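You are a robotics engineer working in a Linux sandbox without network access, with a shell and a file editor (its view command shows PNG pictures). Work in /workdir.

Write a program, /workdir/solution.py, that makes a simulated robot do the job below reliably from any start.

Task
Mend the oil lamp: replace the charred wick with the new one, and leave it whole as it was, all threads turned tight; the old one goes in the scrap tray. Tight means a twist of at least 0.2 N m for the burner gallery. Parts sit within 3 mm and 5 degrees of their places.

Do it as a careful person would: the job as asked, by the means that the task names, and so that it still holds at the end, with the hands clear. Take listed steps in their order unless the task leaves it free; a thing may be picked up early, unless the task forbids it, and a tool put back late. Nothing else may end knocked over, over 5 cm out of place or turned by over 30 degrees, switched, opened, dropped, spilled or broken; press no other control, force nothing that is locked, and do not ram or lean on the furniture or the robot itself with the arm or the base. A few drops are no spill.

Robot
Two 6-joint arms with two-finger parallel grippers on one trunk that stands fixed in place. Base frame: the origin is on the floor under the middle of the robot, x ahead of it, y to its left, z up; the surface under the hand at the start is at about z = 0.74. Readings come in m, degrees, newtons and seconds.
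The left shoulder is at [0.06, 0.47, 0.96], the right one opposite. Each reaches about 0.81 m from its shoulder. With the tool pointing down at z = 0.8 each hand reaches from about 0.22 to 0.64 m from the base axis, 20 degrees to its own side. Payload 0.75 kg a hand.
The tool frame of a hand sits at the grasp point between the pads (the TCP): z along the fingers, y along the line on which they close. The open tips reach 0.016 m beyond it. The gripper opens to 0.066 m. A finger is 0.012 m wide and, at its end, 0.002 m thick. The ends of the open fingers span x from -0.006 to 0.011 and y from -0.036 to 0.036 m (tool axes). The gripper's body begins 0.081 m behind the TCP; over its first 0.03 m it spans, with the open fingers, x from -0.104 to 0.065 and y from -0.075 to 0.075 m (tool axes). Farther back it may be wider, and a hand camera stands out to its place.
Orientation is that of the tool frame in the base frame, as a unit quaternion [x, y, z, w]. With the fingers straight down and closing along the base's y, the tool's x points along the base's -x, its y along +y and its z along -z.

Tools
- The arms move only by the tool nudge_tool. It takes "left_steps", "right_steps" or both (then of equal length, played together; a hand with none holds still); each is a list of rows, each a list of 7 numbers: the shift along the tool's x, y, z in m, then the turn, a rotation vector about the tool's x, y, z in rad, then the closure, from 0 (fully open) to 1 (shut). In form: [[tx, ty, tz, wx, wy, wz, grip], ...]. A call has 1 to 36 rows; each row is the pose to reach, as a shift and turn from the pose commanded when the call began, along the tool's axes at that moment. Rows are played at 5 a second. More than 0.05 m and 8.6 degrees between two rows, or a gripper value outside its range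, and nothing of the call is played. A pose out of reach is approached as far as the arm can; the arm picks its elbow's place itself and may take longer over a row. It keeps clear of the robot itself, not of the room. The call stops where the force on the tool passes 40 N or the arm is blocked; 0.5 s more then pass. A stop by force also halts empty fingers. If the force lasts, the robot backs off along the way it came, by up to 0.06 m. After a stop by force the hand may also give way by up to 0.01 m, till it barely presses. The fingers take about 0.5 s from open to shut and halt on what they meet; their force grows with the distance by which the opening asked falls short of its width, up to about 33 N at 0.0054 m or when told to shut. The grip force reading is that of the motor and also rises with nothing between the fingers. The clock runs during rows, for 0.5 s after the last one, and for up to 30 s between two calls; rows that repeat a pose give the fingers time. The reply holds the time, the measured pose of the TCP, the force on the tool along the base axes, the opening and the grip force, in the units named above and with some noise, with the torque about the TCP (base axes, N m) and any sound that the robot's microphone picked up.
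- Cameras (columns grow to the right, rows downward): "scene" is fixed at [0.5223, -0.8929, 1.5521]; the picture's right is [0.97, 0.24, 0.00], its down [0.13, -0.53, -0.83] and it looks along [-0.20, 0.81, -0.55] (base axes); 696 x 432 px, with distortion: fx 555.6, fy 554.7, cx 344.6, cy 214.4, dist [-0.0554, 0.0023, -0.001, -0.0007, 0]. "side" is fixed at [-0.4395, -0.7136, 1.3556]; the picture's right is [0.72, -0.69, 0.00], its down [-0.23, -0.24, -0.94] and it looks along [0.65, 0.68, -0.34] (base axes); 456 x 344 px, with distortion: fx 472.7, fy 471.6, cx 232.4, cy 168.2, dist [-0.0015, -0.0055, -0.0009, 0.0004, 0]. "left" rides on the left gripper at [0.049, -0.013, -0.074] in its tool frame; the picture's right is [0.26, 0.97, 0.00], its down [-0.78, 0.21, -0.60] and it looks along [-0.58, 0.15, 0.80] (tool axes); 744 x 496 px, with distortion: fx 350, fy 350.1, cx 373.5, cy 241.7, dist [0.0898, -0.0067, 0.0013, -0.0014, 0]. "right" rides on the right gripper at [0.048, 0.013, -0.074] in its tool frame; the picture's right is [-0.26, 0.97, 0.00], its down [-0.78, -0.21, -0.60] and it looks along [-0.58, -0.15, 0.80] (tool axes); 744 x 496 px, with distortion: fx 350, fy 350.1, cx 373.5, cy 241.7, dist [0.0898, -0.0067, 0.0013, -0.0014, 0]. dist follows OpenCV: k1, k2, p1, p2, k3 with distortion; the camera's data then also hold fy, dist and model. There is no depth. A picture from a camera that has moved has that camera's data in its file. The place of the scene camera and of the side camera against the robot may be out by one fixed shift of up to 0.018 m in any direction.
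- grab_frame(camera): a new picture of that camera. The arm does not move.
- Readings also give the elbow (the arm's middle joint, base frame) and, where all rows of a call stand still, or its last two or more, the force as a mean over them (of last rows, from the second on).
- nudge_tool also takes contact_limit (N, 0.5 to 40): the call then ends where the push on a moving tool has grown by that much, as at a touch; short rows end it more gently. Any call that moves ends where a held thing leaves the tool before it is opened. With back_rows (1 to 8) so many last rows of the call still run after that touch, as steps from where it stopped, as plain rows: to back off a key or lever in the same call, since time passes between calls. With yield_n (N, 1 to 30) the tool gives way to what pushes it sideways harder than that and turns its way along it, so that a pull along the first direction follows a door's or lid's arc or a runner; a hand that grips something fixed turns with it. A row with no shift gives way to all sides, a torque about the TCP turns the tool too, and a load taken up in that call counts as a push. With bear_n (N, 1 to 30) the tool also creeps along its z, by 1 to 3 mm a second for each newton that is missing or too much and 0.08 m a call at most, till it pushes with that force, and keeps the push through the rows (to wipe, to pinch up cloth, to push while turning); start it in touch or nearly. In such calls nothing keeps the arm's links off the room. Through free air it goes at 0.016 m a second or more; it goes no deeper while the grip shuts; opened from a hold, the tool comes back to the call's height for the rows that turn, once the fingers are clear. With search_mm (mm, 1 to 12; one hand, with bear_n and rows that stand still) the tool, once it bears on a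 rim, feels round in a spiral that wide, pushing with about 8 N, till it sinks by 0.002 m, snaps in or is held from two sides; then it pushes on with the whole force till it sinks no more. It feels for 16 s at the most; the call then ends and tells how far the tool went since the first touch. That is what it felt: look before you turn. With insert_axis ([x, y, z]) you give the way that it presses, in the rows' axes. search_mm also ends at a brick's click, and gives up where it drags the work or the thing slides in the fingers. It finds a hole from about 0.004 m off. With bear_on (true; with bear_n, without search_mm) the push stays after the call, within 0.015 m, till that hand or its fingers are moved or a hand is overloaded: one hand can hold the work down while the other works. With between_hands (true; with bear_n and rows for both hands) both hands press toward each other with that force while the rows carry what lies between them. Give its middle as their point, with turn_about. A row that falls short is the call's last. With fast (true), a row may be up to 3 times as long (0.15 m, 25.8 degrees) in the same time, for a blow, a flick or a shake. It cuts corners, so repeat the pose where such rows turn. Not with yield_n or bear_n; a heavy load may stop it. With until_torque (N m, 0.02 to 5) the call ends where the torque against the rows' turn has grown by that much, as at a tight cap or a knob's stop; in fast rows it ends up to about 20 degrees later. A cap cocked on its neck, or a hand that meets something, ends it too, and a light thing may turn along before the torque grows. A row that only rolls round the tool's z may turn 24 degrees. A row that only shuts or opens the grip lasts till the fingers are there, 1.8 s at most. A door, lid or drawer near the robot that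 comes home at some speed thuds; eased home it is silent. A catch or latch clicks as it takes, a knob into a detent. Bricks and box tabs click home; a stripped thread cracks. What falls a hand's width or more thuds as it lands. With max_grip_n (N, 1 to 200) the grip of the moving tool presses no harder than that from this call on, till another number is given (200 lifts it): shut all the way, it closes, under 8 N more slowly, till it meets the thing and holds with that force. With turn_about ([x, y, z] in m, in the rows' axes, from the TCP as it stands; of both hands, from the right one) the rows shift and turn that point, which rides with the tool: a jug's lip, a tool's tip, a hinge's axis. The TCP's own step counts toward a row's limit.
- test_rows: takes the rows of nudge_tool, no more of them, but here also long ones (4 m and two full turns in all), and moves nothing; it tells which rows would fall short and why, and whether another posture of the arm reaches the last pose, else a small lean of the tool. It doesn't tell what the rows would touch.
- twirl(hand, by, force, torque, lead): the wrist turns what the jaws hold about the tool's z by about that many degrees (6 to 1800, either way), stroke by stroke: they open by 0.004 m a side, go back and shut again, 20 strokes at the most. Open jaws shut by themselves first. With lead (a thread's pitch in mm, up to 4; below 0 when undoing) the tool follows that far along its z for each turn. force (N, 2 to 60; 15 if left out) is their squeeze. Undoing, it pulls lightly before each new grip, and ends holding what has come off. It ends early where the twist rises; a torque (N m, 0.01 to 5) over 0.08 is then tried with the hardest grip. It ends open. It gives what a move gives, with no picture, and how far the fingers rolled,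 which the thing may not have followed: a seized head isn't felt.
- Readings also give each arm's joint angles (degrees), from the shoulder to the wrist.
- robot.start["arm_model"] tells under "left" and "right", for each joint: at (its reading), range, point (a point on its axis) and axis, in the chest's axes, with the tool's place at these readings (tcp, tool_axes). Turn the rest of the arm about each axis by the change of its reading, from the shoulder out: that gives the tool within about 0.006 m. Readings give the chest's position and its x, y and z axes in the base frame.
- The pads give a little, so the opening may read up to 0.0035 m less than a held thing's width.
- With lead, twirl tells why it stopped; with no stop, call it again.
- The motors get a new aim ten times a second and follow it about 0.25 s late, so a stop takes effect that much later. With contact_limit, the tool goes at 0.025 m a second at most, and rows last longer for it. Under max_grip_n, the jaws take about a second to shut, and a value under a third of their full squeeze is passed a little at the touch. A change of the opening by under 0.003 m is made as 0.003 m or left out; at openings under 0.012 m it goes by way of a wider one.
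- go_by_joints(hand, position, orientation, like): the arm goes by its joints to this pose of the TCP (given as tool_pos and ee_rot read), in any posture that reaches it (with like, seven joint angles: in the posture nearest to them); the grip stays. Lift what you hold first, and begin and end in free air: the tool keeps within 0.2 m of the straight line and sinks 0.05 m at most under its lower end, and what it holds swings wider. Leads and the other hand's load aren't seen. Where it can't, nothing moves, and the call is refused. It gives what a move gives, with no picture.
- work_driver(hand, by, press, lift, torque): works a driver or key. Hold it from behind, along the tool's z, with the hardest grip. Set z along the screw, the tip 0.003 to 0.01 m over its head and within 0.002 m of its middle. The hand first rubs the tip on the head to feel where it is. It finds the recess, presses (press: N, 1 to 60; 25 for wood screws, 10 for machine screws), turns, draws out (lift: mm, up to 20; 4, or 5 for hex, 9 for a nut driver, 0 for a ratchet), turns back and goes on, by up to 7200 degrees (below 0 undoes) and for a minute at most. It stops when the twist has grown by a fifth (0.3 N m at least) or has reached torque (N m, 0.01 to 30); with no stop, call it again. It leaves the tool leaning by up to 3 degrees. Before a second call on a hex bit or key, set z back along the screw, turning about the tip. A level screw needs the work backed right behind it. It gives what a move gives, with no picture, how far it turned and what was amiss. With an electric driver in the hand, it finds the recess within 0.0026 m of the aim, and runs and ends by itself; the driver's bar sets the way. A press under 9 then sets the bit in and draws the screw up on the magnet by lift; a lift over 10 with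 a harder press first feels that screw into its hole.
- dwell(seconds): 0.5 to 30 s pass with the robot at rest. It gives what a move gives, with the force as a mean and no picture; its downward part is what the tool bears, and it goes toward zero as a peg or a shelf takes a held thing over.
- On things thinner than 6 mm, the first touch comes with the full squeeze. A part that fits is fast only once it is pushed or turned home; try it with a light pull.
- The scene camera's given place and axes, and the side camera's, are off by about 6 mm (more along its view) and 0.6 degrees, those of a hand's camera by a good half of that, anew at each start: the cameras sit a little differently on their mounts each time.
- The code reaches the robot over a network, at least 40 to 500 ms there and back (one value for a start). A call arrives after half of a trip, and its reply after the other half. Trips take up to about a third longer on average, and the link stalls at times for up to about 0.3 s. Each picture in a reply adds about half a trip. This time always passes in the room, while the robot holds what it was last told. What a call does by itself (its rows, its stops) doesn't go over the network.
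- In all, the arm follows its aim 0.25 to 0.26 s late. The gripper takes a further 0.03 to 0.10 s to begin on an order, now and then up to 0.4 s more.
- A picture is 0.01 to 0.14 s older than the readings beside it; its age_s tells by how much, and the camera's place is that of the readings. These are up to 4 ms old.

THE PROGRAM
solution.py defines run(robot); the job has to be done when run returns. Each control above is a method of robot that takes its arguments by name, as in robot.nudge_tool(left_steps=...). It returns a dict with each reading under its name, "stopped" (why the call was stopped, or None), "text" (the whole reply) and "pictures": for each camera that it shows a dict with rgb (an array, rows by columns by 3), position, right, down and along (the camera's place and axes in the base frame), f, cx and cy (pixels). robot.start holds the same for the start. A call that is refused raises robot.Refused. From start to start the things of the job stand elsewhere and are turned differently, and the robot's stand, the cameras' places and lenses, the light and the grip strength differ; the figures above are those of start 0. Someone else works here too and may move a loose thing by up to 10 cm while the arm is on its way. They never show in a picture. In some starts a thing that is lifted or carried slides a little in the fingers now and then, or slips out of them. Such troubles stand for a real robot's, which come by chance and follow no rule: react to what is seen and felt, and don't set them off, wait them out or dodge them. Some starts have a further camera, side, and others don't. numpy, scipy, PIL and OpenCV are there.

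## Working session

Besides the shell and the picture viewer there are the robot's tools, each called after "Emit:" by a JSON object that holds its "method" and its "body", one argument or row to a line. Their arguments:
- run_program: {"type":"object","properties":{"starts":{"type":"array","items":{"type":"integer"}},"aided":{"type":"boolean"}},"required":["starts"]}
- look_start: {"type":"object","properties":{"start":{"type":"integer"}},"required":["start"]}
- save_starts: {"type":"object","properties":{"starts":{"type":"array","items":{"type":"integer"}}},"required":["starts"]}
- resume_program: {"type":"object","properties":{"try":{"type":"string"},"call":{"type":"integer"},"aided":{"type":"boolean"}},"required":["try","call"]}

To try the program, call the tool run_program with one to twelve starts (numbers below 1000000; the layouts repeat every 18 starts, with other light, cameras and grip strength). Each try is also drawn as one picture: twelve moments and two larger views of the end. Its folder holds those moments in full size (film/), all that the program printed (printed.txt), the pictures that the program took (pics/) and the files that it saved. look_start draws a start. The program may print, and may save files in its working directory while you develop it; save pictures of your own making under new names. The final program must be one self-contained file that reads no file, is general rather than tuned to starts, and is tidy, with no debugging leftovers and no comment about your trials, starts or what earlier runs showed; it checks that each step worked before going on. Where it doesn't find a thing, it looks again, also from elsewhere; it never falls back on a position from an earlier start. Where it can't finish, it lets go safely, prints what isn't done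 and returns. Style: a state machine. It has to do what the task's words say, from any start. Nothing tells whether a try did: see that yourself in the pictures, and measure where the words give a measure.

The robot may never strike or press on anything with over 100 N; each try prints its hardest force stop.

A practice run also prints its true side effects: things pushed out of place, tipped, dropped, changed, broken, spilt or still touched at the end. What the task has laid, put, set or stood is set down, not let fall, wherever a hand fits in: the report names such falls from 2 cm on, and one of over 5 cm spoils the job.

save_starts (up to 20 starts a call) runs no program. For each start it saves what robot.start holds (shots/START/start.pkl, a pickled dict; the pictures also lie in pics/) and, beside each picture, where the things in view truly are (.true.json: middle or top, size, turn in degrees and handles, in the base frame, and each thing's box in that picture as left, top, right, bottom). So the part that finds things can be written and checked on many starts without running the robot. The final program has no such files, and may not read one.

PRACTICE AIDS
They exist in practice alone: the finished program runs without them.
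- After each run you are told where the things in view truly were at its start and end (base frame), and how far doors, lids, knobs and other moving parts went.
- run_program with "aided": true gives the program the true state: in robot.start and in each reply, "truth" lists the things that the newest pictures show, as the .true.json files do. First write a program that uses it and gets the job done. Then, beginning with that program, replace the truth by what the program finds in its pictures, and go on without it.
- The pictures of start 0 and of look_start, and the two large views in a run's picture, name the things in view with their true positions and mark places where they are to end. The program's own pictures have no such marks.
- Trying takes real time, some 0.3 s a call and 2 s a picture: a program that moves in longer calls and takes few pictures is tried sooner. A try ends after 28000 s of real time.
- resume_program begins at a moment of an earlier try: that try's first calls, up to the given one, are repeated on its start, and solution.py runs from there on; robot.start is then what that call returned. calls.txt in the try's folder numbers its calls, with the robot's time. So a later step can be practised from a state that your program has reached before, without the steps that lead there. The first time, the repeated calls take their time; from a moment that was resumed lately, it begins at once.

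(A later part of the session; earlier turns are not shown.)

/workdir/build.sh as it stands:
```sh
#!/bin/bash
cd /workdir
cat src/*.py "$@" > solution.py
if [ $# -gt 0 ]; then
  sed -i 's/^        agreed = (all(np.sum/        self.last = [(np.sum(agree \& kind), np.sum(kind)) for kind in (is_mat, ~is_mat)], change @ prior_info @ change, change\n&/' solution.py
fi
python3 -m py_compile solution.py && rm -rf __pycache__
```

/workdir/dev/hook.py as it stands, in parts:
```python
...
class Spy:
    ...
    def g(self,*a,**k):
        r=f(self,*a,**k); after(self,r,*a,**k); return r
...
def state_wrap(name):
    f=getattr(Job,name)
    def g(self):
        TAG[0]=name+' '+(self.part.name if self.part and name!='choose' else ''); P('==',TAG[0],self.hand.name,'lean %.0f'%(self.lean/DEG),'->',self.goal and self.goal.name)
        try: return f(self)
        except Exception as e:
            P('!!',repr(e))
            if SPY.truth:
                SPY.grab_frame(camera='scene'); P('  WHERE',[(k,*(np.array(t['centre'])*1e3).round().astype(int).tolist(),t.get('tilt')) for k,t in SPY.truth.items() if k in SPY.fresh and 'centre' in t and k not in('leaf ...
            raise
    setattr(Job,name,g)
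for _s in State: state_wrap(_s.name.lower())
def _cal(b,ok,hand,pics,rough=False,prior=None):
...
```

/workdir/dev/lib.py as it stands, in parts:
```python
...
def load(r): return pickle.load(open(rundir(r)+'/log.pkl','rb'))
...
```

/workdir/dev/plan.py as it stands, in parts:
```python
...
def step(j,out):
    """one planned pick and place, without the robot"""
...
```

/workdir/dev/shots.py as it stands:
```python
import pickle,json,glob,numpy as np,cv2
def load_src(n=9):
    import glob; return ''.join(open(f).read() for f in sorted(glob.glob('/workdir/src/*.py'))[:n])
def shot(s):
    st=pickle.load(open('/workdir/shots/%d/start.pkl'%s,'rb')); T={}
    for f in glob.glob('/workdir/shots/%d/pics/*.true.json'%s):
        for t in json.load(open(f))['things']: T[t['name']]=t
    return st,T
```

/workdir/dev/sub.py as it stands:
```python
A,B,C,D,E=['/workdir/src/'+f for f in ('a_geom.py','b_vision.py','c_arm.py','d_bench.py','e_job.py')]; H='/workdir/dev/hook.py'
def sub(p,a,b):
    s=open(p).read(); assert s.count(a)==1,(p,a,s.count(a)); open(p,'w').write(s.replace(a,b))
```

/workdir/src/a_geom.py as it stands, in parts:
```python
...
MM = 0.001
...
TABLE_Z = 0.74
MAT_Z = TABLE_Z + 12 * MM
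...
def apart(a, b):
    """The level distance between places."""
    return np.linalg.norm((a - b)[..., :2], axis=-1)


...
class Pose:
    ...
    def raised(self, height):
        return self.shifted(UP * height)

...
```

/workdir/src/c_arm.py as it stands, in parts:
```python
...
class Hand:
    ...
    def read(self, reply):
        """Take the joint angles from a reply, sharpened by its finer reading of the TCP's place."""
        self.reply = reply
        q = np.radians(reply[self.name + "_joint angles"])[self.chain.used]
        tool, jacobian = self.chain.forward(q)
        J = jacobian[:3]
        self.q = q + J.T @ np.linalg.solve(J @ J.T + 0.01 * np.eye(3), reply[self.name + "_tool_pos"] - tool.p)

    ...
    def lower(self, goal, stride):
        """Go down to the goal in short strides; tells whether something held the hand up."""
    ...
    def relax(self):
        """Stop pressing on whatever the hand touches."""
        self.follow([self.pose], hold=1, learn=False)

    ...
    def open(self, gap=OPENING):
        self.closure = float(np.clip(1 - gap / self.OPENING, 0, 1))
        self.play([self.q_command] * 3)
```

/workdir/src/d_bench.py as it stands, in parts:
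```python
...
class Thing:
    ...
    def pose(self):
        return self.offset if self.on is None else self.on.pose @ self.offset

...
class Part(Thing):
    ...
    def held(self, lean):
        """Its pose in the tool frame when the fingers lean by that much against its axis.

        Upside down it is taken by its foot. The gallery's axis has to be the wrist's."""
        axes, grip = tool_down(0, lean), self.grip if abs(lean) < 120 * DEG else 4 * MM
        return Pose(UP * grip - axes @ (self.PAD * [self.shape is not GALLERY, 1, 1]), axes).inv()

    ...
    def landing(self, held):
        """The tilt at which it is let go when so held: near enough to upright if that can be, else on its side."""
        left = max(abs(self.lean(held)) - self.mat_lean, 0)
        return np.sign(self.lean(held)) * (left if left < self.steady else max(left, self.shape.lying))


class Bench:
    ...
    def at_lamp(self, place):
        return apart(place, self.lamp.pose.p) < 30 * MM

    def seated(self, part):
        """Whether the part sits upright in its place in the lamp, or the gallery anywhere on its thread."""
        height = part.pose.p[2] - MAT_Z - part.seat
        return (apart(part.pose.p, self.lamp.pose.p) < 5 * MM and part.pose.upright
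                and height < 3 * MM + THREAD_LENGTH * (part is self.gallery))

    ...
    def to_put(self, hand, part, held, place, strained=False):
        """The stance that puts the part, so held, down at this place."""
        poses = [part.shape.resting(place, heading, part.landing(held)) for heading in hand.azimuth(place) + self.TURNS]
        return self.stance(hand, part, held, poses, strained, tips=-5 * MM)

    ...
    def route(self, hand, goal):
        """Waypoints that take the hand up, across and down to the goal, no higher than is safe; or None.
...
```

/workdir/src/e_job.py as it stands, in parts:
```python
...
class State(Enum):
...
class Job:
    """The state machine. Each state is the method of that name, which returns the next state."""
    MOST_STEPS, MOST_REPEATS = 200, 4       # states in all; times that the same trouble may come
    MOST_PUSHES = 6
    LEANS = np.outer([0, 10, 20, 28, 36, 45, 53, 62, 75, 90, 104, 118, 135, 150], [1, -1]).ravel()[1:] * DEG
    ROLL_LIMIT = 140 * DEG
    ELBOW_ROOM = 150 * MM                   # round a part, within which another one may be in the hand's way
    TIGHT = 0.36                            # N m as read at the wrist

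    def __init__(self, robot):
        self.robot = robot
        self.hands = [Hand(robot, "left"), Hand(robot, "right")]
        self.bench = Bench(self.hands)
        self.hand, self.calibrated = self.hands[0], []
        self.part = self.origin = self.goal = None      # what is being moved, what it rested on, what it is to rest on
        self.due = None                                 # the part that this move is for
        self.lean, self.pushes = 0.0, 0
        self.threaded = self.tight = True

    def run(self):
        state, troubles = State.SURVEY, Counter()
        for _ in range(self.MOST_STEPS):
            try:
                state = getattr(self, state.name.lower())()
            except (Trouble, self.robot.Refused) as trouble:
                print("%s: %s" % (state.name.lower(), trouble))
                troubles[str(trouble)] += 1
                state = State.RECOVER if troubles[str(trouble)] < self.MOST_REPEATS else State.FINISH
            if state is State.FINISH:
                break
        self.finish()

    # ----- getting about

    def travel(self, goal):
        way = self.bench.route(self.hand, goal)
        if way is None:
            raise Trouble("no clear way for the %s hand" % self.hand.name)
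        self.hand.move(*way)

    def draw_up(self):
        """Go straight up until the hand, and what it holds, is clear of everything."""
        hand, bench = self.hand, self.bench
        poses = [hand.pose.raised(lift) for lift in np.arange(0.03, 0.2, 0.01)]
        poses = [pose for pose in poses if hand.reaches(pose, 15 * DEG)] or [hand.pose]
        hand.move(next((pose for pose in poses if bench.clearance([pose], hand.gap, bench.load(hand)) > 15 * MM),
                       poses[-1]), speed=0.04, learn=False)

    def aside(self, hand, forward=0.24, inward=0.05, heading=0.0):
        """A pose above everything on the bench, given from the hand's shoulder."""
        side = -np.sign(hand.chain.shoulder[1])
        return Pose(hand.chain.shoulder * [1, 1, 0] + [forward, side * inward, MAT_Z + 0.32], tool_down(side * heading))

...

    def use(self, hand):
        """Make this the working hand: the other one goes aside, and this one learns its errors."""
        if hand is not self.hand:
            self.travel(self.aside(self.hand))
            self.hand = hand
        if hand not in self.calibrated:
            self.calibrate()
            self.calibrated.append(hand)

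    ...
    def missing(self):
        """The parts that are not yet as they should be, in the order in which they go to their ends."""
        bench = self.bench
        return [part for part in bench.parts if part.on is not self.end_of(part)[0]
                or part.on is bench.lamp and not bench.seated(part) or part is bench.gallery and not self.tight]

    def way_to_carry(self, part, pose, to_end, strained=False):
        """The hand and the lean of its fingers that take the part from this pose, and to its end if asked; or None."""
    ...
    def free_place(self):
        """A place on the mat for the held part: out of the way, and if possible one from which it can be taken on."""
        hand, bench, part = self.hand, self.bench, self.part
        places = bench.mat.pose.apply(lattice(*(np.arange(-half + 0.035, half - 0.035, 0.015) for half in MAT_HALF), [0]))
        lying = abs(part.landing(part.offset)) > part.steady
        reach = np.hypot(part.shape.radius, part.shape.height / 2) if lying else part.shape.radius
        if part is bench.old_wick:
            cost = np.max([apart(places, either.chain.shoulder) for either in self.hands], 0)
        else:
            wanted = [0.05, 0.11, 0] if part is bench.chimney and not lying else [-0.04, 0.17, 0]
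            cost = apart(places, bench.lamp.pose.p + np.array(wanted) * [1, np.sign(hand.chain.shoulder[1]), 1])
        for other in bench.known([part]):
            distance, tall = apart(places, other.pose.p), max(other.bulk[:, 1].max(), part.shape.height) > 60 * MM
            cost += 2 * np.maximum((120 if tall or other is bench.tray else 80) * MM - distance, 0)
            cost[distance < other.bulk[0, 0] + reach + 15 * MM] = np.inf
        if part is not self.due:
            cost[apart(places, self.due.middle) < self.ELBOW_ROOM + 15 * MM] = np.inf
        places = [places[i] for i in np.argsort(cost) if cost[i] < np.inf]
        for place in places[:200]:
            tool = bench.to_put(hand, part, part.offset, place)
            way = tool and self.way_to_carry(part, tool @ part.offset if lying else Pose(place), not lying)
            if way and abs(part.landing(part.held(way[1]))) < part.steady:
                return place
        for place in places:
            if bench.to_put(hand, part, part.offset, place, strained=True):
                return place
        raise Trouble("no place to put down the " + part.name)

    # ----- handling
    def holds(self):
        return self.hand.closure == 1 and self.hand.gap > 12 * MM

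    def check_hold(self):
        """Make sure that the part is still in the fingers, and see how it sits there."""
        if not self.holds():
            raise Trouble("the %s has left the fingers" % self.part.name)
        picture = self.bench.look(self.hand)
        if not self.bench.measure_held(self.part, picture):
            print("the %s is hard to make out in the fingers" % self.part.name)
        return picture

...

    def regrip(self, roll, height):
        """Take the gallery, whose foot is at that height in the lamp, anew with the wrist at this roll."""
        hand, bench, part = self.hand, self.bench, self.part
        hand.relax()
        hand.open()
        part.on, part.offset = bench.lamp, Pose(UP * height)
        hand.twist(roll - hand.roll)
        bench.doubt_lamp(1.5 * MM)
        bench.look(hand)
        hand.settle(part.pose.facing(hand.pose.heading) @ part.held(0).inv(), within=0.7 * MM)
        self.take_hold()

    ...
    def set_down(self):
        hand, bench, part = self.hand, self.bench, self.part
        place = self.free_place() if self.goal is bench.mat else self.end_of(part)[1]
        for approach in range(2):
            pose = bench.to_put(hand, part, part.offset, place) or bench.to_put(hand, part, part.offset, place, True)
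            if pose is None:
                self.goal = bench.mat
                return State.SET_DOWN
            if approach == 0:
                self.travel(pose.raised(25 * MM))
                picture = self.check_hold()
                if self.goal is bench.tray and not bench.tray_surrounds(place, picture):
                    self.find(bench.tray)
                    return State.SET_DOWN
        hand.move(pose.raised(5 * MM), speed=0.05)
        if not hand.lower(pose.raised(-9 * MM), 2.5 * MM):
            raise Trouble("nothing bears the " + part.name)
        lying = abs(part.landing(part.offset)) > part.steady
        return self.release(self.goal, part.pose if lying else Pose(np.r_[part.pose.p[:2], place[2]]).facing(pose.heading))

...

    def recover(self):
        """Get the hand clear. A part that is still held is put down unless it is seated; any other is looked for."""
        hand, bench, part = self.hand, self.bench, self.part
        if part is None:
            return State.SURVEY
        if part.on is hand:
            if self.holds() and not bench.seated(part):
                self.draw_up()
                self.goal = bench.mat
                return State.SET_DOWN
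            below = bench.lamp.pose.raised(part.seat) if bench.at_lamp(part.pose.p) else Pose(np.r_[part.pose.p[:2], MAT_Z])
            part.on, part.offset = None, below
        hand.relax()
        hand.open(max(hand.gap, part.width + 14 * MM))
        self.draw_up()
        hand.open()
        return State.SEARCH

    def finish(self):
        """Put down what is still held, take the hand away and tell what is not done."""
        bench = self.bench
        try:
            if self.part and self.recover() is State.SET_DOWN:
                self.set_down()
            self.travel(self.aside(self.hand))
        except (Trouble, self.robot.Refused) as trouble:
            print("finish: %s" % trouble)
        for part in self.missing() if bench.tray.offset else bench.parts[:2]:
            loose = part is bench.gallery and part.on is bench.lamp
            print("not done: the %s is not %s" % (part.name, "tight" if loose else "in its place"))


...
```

```bash
cd /workdir; cat dev/slides.py; cat > /tmp/mv.py <<'EOF'
exec(open('/workdir/dev/lib.py').read())
for d in sorted(glob.glob('/workdir/runs/0[12]*')):
    if not os.path.exists(d+'/log.pkl'): continue
    try: S,log,st=load(os.path.basename(d))
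    except Exception as e: continue
    last={t['name']:t for t in st.get('truth',[])}; out=[]
    for i,l in enumerate(log):
        for t in l[2].get('truth',[]):
            if 'centre' not in t: continue
            o=last.get(t['name']); last[t['name']]=t
            if o and t['name'] in('oil lamp','scrap tray','parts board','leaflet') and apart(np.array(o['centre']),np.array(t['centre']))>0.012: out.append((i,t['name'],o['centre'],t['centre']))
    if out: print(os.path.basename(d),out)
EOF
python3 /tmp/mv.py; grep -l "not where it was" runs/*/printed.txt | head; for f in runs/02[678]*/log.txt; do awk -v f=$f '/== grasp/{g=$0} / spot /{if(g!="" && s==g) print f, g, $0} /==/{s=$0}' $f; done | cut -c1-170 | head -20
```

```text
"""slides.py RUNPREFIX : changes of the held part in the tool frame > 1.8 mm, and low fits"""
import sys,glob,os,pickle,numpy as np
for d in sorted(glob.glob('/workdir/runs/%s*'%sys.argv[1]),key=lambda s:int(s.split('start')[-1])):
    S=pickle.load(open(d+'/log.pkl','rb'))[0]; out=[]; prev={}
    for s in S:
        held=[k for k,v in s['things'].items() if v[2] in('left','right')]
        for k in list(prev):
            if k not in held: del prev[k]
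        for k in held:
            p=(s['things'][k][0]-s['tool'][0])@s['tool'][1]*1e3; ax=s['things'][k][1][:,2]@s['tool'][1]
            if k in prev and (np.linalg.norm(p-prev[k][0])>1.8): out.append('%s@%d:%s/%.0f'%(k.split()[-1][:4],s['n'],str((p-prev[k][0]).round().astype(int).tolist()).replace(' ',''),np.degrees(np.arccos(min(1,ax@prev[k][1])))))
            prev[k]=p,ax
    print(os.path.basename(d),*out)
025_start23 [(14, 'parts board', [0.32, 0.125, 0.746], [0.665, 0.125, 0.589]), (15, 'parts board', [0.665, 0.125, 0.589], [0.32, 0.125, 0.746]), (15, 'parts board', [0.32, 0.125, 0.746], [0.665, 0.125, 0.589]), (16, 'parts board', [0.665, 0.125, 0.589], [0.32, 0.125, 0.746]), (16, 'parts board', [0.32, 0.125, 0.746], [0.665, 0.125, 0.589]), (17, 'parts board', [0.665, 0.125, 0.589], [0.32, 0.125, 0.746]), (17, 'parts board', [0.32, 0.125, 0.746], [0.665, 0.125, 0.589]), (18, 'parts board', [0.665, 0.125, 0.589], [0.32, 0.125, 0.746]), (18, 'parts board', [0.32, 0.125, 0.746], [0.665, 0.125, 0.589]), (19, 'parts board', [0.665, 0.125, 0.589], [0.32, 0.125, 0.746]), (19, 'parts board', [0.32, 0.125, 0.746], [0.665, 0.125, 0.589]), (20, 'parts board', [0.665, 0.125, 0.589], [0.32, 0.125, 0.746]), (20, 'parts board', [0.32, 0.125, 0.746], [0.665, 0.125, 0.589]), (21, 'parts board', [0.665, 0.125, 0.589], [0.32, 0.125, 0.746]), (21, 'parts board', [0.32, 0.125, 0.746], [0.665, 0.125, 0.589]), (22, 'parts board', [0.665, 0.125, 0.589], [0.32, 0.125, 0.746]), (22, 'parts board', [0.32, 0.125, 0.746], [0.665, 0.125, 0.589]), (23, 'parts board', [0.665, 0.125, 0.589], [0.32, 0.125, 0.746]), (23, 'parts board', [0.32, 0.125, 0.746], [0.665, 0.125, 0.589]), (24, 'parts board', [0.665, 0.125, 0.589], [0.32, 0.125, 0.746]), (24, 'parts board', [0.32, 0.125, 0.746], [0.665, 0.125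, 0.589]), (25, 'parts board', [0.665, 0.125, 0.589], [0.32, 0.125, 0.746]), (25, 'parts board', [0.32, 0.125, 0.746], [0.665, 0.125, 0.589]), (26, 'parts board', [0.665, 0.125, 0.589], [0.32, 0.125, 0.746]), (26, 'parts board', [0.32, 0.125, 0.746], [0.665, 0.125, 0.589]), (27, 'parts board', [0.665, 0.125, 0.589], [0.32, 0.125, 0.746]), (75, 'parts board', [0.32, 0.125, 0.746], [0.665, 0.125, 0.589]), (76, 'parts board', [0.665, 0.125, 0.589], [0.32, 0.125, 0.746]), (76, 'parts board', [0.32, 0.125, 0.746], [0.665, 0.125, 0.589]), (77, 'parts board', [0.665, 0.125, 0.589], [0.32, 0.125, 0.746]), (77, 'parts board', [0.32, 0.125, 0.746], [0.665, 0.125, 0.589]), (78, 'parts board', [0.665, 0.125, 0.589], [0.32, 0.125, 0.746]), (78, 'parts board', [0.32, 0.125, 0.746], [0.665, 0.125, 0.589]), (79, 'parts board', [0.665, 0.125, 0.589], [0.32, 0.125, 0.746]), (79, 'parts board', [0.32, 0.125, 0.746], [0.665, 0.125, 0.589]), (80, 'parts board', [0.665, 0.125, 0.589], [0.32, 0.125, 0.746]), (80, 'parts board', [0.32, 0.125, 0.746], [0.665, 0.125, 0.589]), (81, 'parts board', [0.665, 0.125, 0.589], [0.32, 0.125, 0.746]), (81, 'parts board', [0.32, 0.125, 0.746], [0.665, 0.125, 0.589]), (82, 'parts board', [0.665, 0.125, 0.589], [0.32, 0.125, 0.746]), (82, 'parts board', [0.32, 0.125, 0.746], [0.665, 0.125, 0.589]), (83, 'parts board', [0.665, 0.125, 0.589], [0.32, 0.125, 0.746]), (83, 'parts board', [0.32, 0.125, 0.746], [0.665, 0.125, 0.589]), (84, 'parts board', [0.665, 0.125, 0.589], [0.32, 0.125, 0.746]), (84, 'parts board', [0.32, 0.125, 0.746], [0.665, 0.125, 0.589]), (85, 'parts board', [0.665, 0.125, 0.589], [0.32, 0.125, 0.746]), (85, 'parts board', [0.32, 0.125, 0.746], [0.665, 0.125, 0.589]), (86, 'parts board', [0.665, 0.125, 0.589], [0.32, 0.125, 0.746]), (86, 'parts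 board', [0.32, 0.125, 0.746], [0.665, 0.125, 0.589]), (87, 'parts board', [0.665, 0.125, 0.589], [0.32, 0.125, 0.746]), (87, 'parts board', [0.32, 0.125, 0.746], [0.665, 0.125, 0.589]), (88, 'parts board', [0.665, 0.125, 0.589], [0.32, 0.125, 0.746]), (88, 'parts board', [0.32, 0.125, 0.746], [0.665, 0.125, 0.589]), (89, 'parts board', [0.665, 0.125, 0.589], [0.32, 0.125, 0.746]), (89, 'parts board', [0.32, 0.125, 0.746], [0.665, 0.125, 0.589]), (90, 'parts board', [0.665, 0.125, 0.589], [0.32, 0.125, 0.746]), (90, 'parts board', [0.32, 0.125, 0.746], [0.665, 0.125, 0.589]), (91, 'parts board', [0.665, 0.125, 0.589], [0.32, 0.125, 0.746]), (91, 'parts board', [0.32, 0.125, 0.746], [0.665, 0.125, 0.589]), (92, 'parts board', [0.665, 0.125, 0.589], [0.32, 0.125, 0.746]), (92, 'parts board', [0.32, 0.125, 0.746], [0.665, 0.125, 0.589]), (93, 'parts board', [0.665, 0.125, 0.589], [0.32, 0.125, 0.746]), (93, 'parts board', [0.32, 0.125, 0.746], [0.665, 0.125, 0.589]), (94, 'parts board', [0.665, 0.125, 0.589], [0.32, 0.125, 0.746]), (94, 'parts board', [0.32, 0.125, 0.746], [0.665, 0.125, 0.589]), (95, 'parts board', [0.665, 0.125, 0.589], [0.32, 0.125, 0.746]), (95, 'parts board', [0.32, 0.125, 0.746], [0.665, 0.125, 0.589]), (96, 'parts board', [0.665, 0.125, 0.589], [0.32, 0.125, 0.746]), (96, 'parts board', [0.32, 0.125, 0.746], [0.665, 0.125, 0.589]), (97, 'parts board', [0.665, 0.125, 0.589], [0.32, 0.125, 0.746]), (97, 'parts board', [0.32, 0.125, 0.746], [0.665, 0.125, 0.589]), (98, 'parts board', [0.665, 0.125, 0.589], [0.32, 0.125, 0.746]), (98, 'parts board', [0.32, 0.125, 0.746], [0.665, 0.125, 0.589]), (99, 'parts board', [0.665, 0.125, 0.589], [0.32, 0.125, 0.746]), (99, 'parts board', [0.32, 0.125, 0.746], [0.665, 0.125, 0.589]), (100, 'parts board', [0.665, 0.125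, 0.589], [0.32, 0.125, 0.746]), (100, 'parts board', [0.32, 0.125, 0.746], [0.665, 0.125, 0.589]), (101, 'parts board', [0.665, 0.125, 0.589], [0.32, 0.125, 0.746]), (101, 'parts board', [0.32, 0.125, 0.746], [0.665, 0.125, 0.589]), (102, 'parts board', [0.665, 0.125, 0.589], [0.32, 0.125, 0.746]), (102, 'parts board', [0.32, 0.125, 0.746], [0.665, 0.125, 0.589]), (103, 'parts board', [0.665, 0.125, 0.589], [0.32, 0.125, 0.746]), (103, 'parts board', [0.32, 0.125, 0.746], [0.665, 0.125, 0.589]), (104, 'parts board', [0.665, 0.125, 0.589], [0.32, 0.125, 0.746]), (104, 'parts board', [0.32, 0.125, 0.746], [0.665, 0.125, 0.589]), (105, 'parts board', [0.665, 0.125, 0.589], [0.32, 0.125, 0.746]), (105, 'parts board', [0.32, 0.125, 0.746], [0.665, 0.125, 0.589]), (106, 'parts board', [0.665, 0.125, 0.589], [0.32, 0.125, 0.746]), (106, 'parts board', [0.32, 0.125, 0.746], [0.665, 0.125, 0.589]), (107, 'parts board', [0.665, 0.125, 0.589], [0.32, 0.125, 0.746]), (107, 'parts board', [0.32, 0.125, 0.746], [0.665, 0.125, 0.589]), (108, 'parts board', [0.665, 0.125, 0.589], [0.32, 0.125, 0.746]), (108, 'parts board', [0.32, 0.125, 0.746], [0.665, 0.125, 0.589]), (109, 'parts board', [0.665, 0.125, 0.589], [0.32, 0.125, 0.746]), (109, 'parts board', [0.32, 0.125, 0.746], [0.665, 0.125, 0.589]), (110, 'parts board', [0.665, 0.125, 0.589], [0.32, 0.125, 0.746]), (110, 'parts board', [0.32, 0.125, 0.746], [0.665, 0.125, 0.589]), (111, 'parts board', [0.665, 0.125, 0.589], [0.32, 0.125, 0.746]), (111, 'parts board', [0.32, 0.125, 0.746], [0.665, 0.125, 0.589]), (112, 'parts board', [0.665, 0.125, 0.589], [0.32, 0.125, 0.746]), (112, 'parts board', [0.32, 0.125, 0.746], [0.665, 0.125, 0.589]), (113, 'parts board', [0.665, 0.125, 0.589], [0.32, 0.125, 0.746]), (113, 'parts board', [0.32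, 0.125, 0.746], [0.665, 0.125, 0.589]), (114, 'parts board', [0.665, 0.125, 0.589], [0.32, 0.125, 0.746])]
028_start43 [(288, 'parts board', [0.32, 0.125, 0.746], [0.665, 0.125, 0.426]), (289, 'parts board', [0.665, 0.125, 0.426], [0.32, 0.125, 0.746]), (289, 'parts board', [0.32, 0.125, 0.746], [0.665, 0.125, 0.426]), (290, 'parts board', [0.665, 0.125, 0.426], [0.32, 0.125, 0.746])]
runs/019_start12/printed.txt
runs/019_start17/printed.txt
runs/021_start1/printed.txt
runs/025_start27/printed.txt
runs/027_start35/printed.txt
runs/027_start36/printed.txt
runs/028_start50/printed.txt
runs/027_start35/log.txt 159   357 == grasp burner gallery left lean 0 -> mat 161   366    spot burner gallery False False
runs/027_start35/log.txt 168   385 == grasp burner gallery left lean 0 -> mat 170   392    spot burner gallery False False
runs/027_start35/log.txt 177   409 == grasp burner gallery left lean 0 -> mat 179   417    spot burner gallery True [401.95 158.60 844.33]
runs/027_start35/log.txt 179   417 == grasp burner gallery left lean 0 -> mat 182   432    spot burner gallery True [394.78 172.57 845.81]
runs/027_start35/log.txt 182   432 == grasp burner gallery left lean 0 -> mat 184   441    spot burner gallery False False
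runs/027_start35/log.txt 283   666 == grasp burner gallery left lean 36 -> mat 285   670    spot burner gallery False False
runs/027_start36/log.txt 304  1286 == grasp flame spreader left lean 0 -> mat 306  1297    spot flame spreader False False
runs/027_start36/log.txt 313  1315 == grasp flame spreader left lean 0 -> mat 315  1325    spot flame spreader False False
runs/027_start37/log.txt 264   484 == grasp wick tube left lean 0 -> lamp 266   488    spot wick tube True [212.73 243.99 751.45]
runs/027_start38/log.txt 262   514 == grasp wick tube left lean 0 -> lamp 264   520    spot wick tube True [410.97 400.46 751.54]
runs/028_start49/log.txt 226   425 == grasp wick tube left lean 0 -> lamp 228   429    spot wick tube True [247.00 132.39 751.67]
runs/028_start50/log.txt 117   270 == grasp burner gallery left lean 0 -> mat 119   276    spot burner gallery True [430.02 144.73 852.24]
runs/028_start50/log.txt 119   276 == grasp burner gallery left lean 0 -> mat 121   285    spot burner gallery False False
runs/028_start50/log.txt 132   316 == grasp burner gallery left lean 0 -> mat 134   323    spot burner gallery False False
runs/028_start50/log.txt 145   354 == grasp burner gallery left lean 0 -> mat 147   362    spot burner gallery True [410.20 125.27 848.41]
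runs/028_start50/log.txt 147   362 == grasp burner gallery left lean 0 -> mat 149   371    spot burner gallery True [427.21 129.61 844.76]
runs/028_start50/log.txt 198   494 == grasp burner gallery left lean 0 -> mat 200   501    spot burner gallery True [426.52 147.50 847.88]
runs/028_start50/log.txt 200   501 == grasp burner gallery left lean 0 -> mat 202   510    spot burner gallery True [430.03 137.31 849.07]
runs/028_start50/log.txt 202   510 == grasp burner gallery left lean 0 -> mat 204   523    spot burner gallery False False
runs/028_start50/log.txt 225   575 == grasp burner gallery left lean 0 -> mat 227   582    spot burner gallery False False
```

```bash
cd /workdir; cat > /tmp/e5.py <<'EOF'
exec(open('/workdir/dev/sub.py').read())
sub(E,'''        self.threaded = self.tight = True

    def run(self):
        state, troubles = State.SURVEY, Counter()
        for _ in range(self.MOST_STEPS):
            try:
                state = getattr(self, state.name.lower())()
            except (Trouble, self.robot.Refused) as trouble:
                print("%s: %s" % (state.name.lower(), trouble))
                troubles[str(trouble)] += 1
                state = State.RECOVER if troubles[str(trouble)] < self.MOST_REPEATS else State.FINISH
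            if state is State.FINISH:
                break
        self.finish()
''','''        self.threaded = self.tight = True
        self.troubles = Counter()

    def run(self):
        state = State.SURVEY
        for _ in range(self.MOST_STEPS):
            state = self.attempt(state.name.lower())
            if state is State.FINISH:
                break
        self.finish()

    def attempt(self, step):
        """Carry out the method of this name and give the next state; where it does not work, tell why."""
        try:
            return getattr(self, step)()
        except (Trouble, self.robot.Refused) as trouble:
            print("%s: %s" % (step, trouble))
            self.troubles[self.part, str(trouble)] += 1
            return State.RECOVER if self.troubles[self.part, str(trouble)] < self.MOST_REPEATS else State.FINISH
''')
sub(E,'''    def use(self, hand):
        """Make this the working hand: the other one goes aside, and this one learns its errors."""
        if hand is not self.hand:
            self.travel(self.aside(self.hand))
''','''    def withdraw(self):
        self.travel(self.aside(self.hand))

    def use(self, hand):
        """Make this the working hand: the other one goes aside, and this one learns its errors."""
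        if hand is not self.hand:
            self.withdraw()
''')
sub(E,'''        places = [places[i] for i in np.argsort(cost) if cost[i] < np.inf]
        for place in places[:200]:
            tool = bench.to_put(hand, part, part.offset, place)
            way = tool and self.way_to_carry(part, tool @ part.offset if lying else Pose(place), not lying)
            if way and abs(part.landing(part.held(way[1]))) < part.steady:
                return place
        for place in places:
            if bench.to_put(hand, part, part.offset, place, strained=True):
                return place
''','''        places = [places[i] for i in np.argsort(cost) if cost[i] < np.inf]
        for place in places[:200]:
            tool = bench.to_put(hand, part, part.offset, place)
            way = tool and self.way_to_carry(part, tool @ part.offset if lying else Pose(place), not lying)
            if way and abs(part.landing(part.held(way[1]))) < part.steady and bench.route(hand, tool.raised(self.HOVER)):
                return place
        for place in places:
            tool = bench.to_put(hand, part, part.offset, place, strained=True)
            if tool and bench.route(hand, tool.raised(self.HOVER)):
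                return place
''')
sub(E,"self.travel(pose.raised(25 * MM))","self.travel(pose.raised(self.HOVER))")
sub(E,'''    TIGHT = 0.36 ''','''    HOVER = 25 * MM                         # the height to which a part is carried before it is set down
    TIGHT = 0.36 ''')
sub(E,'''    def check_hold(self):
''','''    def carries(self):
        return self.holds() and self.part.on is self.hand and not self.bench.seated(self.part)

    def check_hold(self):
''')
sub(E,'''    def regrip(self, roll, height):
''','''    def let_go(self):
        """Open the fingers and get them clear. What they carry is first lowered onto whatever is below it."""
        hand, bench, part = self.hand, self.bench, self.part
        if self.carries():
            hand.lower(hand.pose.raised(TABLE_Z - part.pose.p[2]), 5 * MM)
        if part.on is hand:
            below = bench.lamp.pose.raised(part.seat) if bench.at_lamp(part.pose.p) else Pose(np.r_[part.pose.p[:2], MAT_Z])
            part.on, part.offset = None, below
        hand.relax()
        hand.open(max(hand.gap, part.width + 14 * MM))
        self.draw_up()
        hand.open()

    def regrip(self, roll, height):
''')
s=open(E).read(); a=s.index('    def recover(self):'); b=s.index('        for part in self.missing() if bench.tray.offset')
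s=s[:a]+'''    def recover(self):
        """Get the hand clear. A part that it still carries is put down; any other is looked for."""
        if self.part is None:
            return State.SURVEY
        if self.carries():
            self.draw_up()
            self.goal = self.bench.mat
            return State.SET_DOWN
        self.let_go()
        return State.SEARCH

    def finish(self):
        """Put down what is still held, take the hand away and tell what is not done."""
        bench = self.bench
        if self.part and self.missing():
            if self.attempt("recover") is State.SET_DOWN:
                self.attempt("set_down")
                self.attempt("let_go")
        if self.calibrated:
            self.attempt("withdraw")
'''+s[b:]
open(E,'w').write(s)
EOF
python3 /tmp/e5.py; sed -n '/def recover/,$p' src/e_job.py
```

```text
    def recover(self):
        """Get the hand clear. A part that it still carries is put down; any other is looked for."""
        if self.part is None:
            return State.SURVEY
        if self.carries():
            self.draw_up()
            self.goal = self.bench.mat
            return State.SET_DOWN
        self.let_go()
        return State.SEARCH

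    def finish(self):
        """Put down what is still held, take the hand away and tell what is not done."""
        bench = self.bench
        if self.part and self.missing():
            if self.attempt("recover") is State.SET_DOWN:
                self.attempt("set_down")
                self.attempt("let_go")
        if self.calibrated:
            self.attempt("withdraw")
        for part in self.missing() if bench.tray.offset else bench.parts[:2]:
            loose = part is bench.gallery and part.on is bench.lamp
            print("not done: the %s is not %s" % (part.name, "tight" if loose else "in its place"))


def run(robot):
    Job(robot).run()
```

```bash
cd /workdir; cat > /tmp/e6.py <<'EOF'
exec(open('/workdir/dev/sub.py').read())
sub(E,'''        if self.part and self.missing():
            if self.attempt("recover") is State.SET_DOWN:
                self.attempt("set_down")
                self.attempt("let_go")
        if self.calibrated:
            self.attempt("withdraw")
''','''        if self.carries():
            self.attempt(self.recover)
            self.attempt(self.set_down)
        if self.part and self.missing():
            self.attempt(self.let_go)
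        if self.calibrated:
            self.attempt(self.withdraw)
''')
sub(E,"state = self.attempt(state.name.lower())","state = self.attempt(getattr(self, state.name.lower()))")
sub(E,'''"""Carry out the method of this name and give the next state; where it does not work, tell why."""
        try:
            return getattr(self, step)()''','''"""Carry out a step and give the next state; where it does not work, tell why."""
        try:
            return step()
''')
sub(E,"            return step()\n\n","            return step()\n")
sub(E,'print("%s: %s" % (step, trouble))','print("%s: %s" % (step.__name__, trouble))')
sub(H,"    setattr(Job,name,g)\nfor _s","    g.__name__=name; setattr(Job,name,g)\nfor _s")
EOF
python3 /tmp/e6.py; cat dev/plan2.py; export OMP_NUM_THREADS=1 OPENBLAS_NUM_THREADS=1; (timeout 560 python3 dev/plan2.py 0 > /tmp/o0 2>&1 &  timeout 560 python3 dev/plan2.py 1 > /tmp/o1 2>&1; wait); cat /tmp/o0 /tmp/o1 | cut -c1-210
```

```text
exec(open('/workdir/dev/plan.py').read())
for s in range(int(sys.argv[1]),18,2):
    j,b=job_for(s); out=[]; t=time.time(); teleport(j.hands[1],j.aside(j.hands[1]))
    try:
        while step(j,out) and len(out)<20: pass
    except Trouble as e: out.append('!!'+str(e))
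    print(s,*out,'%.1f'%(time.time()-t),flush=True)
0 ch:l0[48,118] ga:l0[-57,178] sp:l0[3,238] tu:l0[-72,103] wi:l28 wi:l0 tu:l0 sp:l0 ga:l0 ch:l0 5.4
2 ch:l0[48,118] ga:l0[-57,178] sp:l0[3,238] tu:l0[-72,103] wi:l28 wi:l0 tu:l0 sp:l0 ga:l0 ch:l0 5.3
4 ch:l0[48,118] ga:l0[-57,178] sp:l0[3,238] tu:l0[-72,103] wi:l28 wi:l0 tu:l0 sp:l0 ga:l0 ch:l0 6.2
6 ch:l20[48,118] ga:l0[-57,178] sp:l0[3,238] tu:l0[-72,103] wi:r20 wi:r20 tu:l0 sp:l0 ga:l0 ch:l20 8.3
8 ch:l0[48,118] ga:l0[-57,178] sp:l0[3,238] tu:l0[-72,103] wi:l28 wi:l0 tu:l0 sp:l0 ga:l0 ch:l0 5.4
10 ch:l0[48,118] ga:l0[-57,178] sp:l0[3,238] tu:l0[-72,103] wi:l28 wi:l0 tu:l0 sp:l0 ga:l0 ch:l0 5.3
12 ch:l0[48,118] ga:l0[-57,178] sp:l0[3,238] tu:l0[-72,103] wi:l28 wi:l0 tu:l0 sp:l0 ga:l0 ch:l0 5.3
14 ch:l0[48,118] ga:l0[-57,178] sp:l0[3,238] tu:l0[-72,103] wi:l36 wi:l10 tu:l0 sp:l0 ga:l0 ch:l0 6.2
16 ch:l0[48,118] ga:l0[-57,178] sp:l0[3,238] tu:l0[-72,103] wi:r28 wi:r28 tu:l0 sp:l0 ga:l0 ch:l0 7.6
1 ch:l0[48,118] ga:l0[-57,178] sp:l0[3,238] tu:l0[-72,103] wi:l28 wi:l10 tu:l0 sp:l0 ga:l0 ch:l0 5.2
3 ch:l0[48,118] ga:l0[-57,178] sp:l0[3,238] tu:l0[-72,103] wi:l20 wi:l0 tu:l0 sp:l0 ga:l0 ch:l0 4.9
5 ch:l0[48,118] ga:l0[-57,178] sp:l0[3,238] tu:l0[-72,103] wi:l28 wi:l0 tu:l0 sp:l0 ga:l0 ch:l0 5.2
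7 ch:l0[48,118] ga:l0[-57,178] sp:l0[3,238] tu:l0[-72,103] wi:l28 wi:l0 tu:l0 sp:l0 ga:l0 ch:l0 5.3
9 ch:l0[48,118] ga:l0[-57,178] sp:l0[3,238] tu:l0[-72,103] wi:l20 wi:l0 tu:l0 sp:l0 ga:l0 ch:l0 5.0
11 ch:l0[48,118] ga:l0[-57,178] sp:l0[3,238] tu:l0[-72,103] wi:l20 wi:l0 tu:l0 sp:l0 ga:l0 ch:l0 5.5
13 ch:l0[48,118] ga:l0[-57,178] sp:l0[3,238] tu:l0[-72,103] wi:l28 wi:l0 tu:l0 sp:l0 ga:l0 ch:l0 5.4
15 ch:l0[48,118] ga:l0[-57,178] sp:l0[3,238] tu:l0[-72,103] wi:l28 wi:l0 tu:l0 sp:l0 ga:l0 ch:l0 5.5
17 ch:l0[48,118] ga:l0[-57,178] sp:l0[3,238] tu:l0[-72,103] wi:l28 wi:l0 tu:l0 sp:l0 ga:l0 ch:l0 5.4
```

```bash
cd /workdir; cp -r src old/src_v6; ./build.sh dev/hook.py
```

```text
(no output)
```

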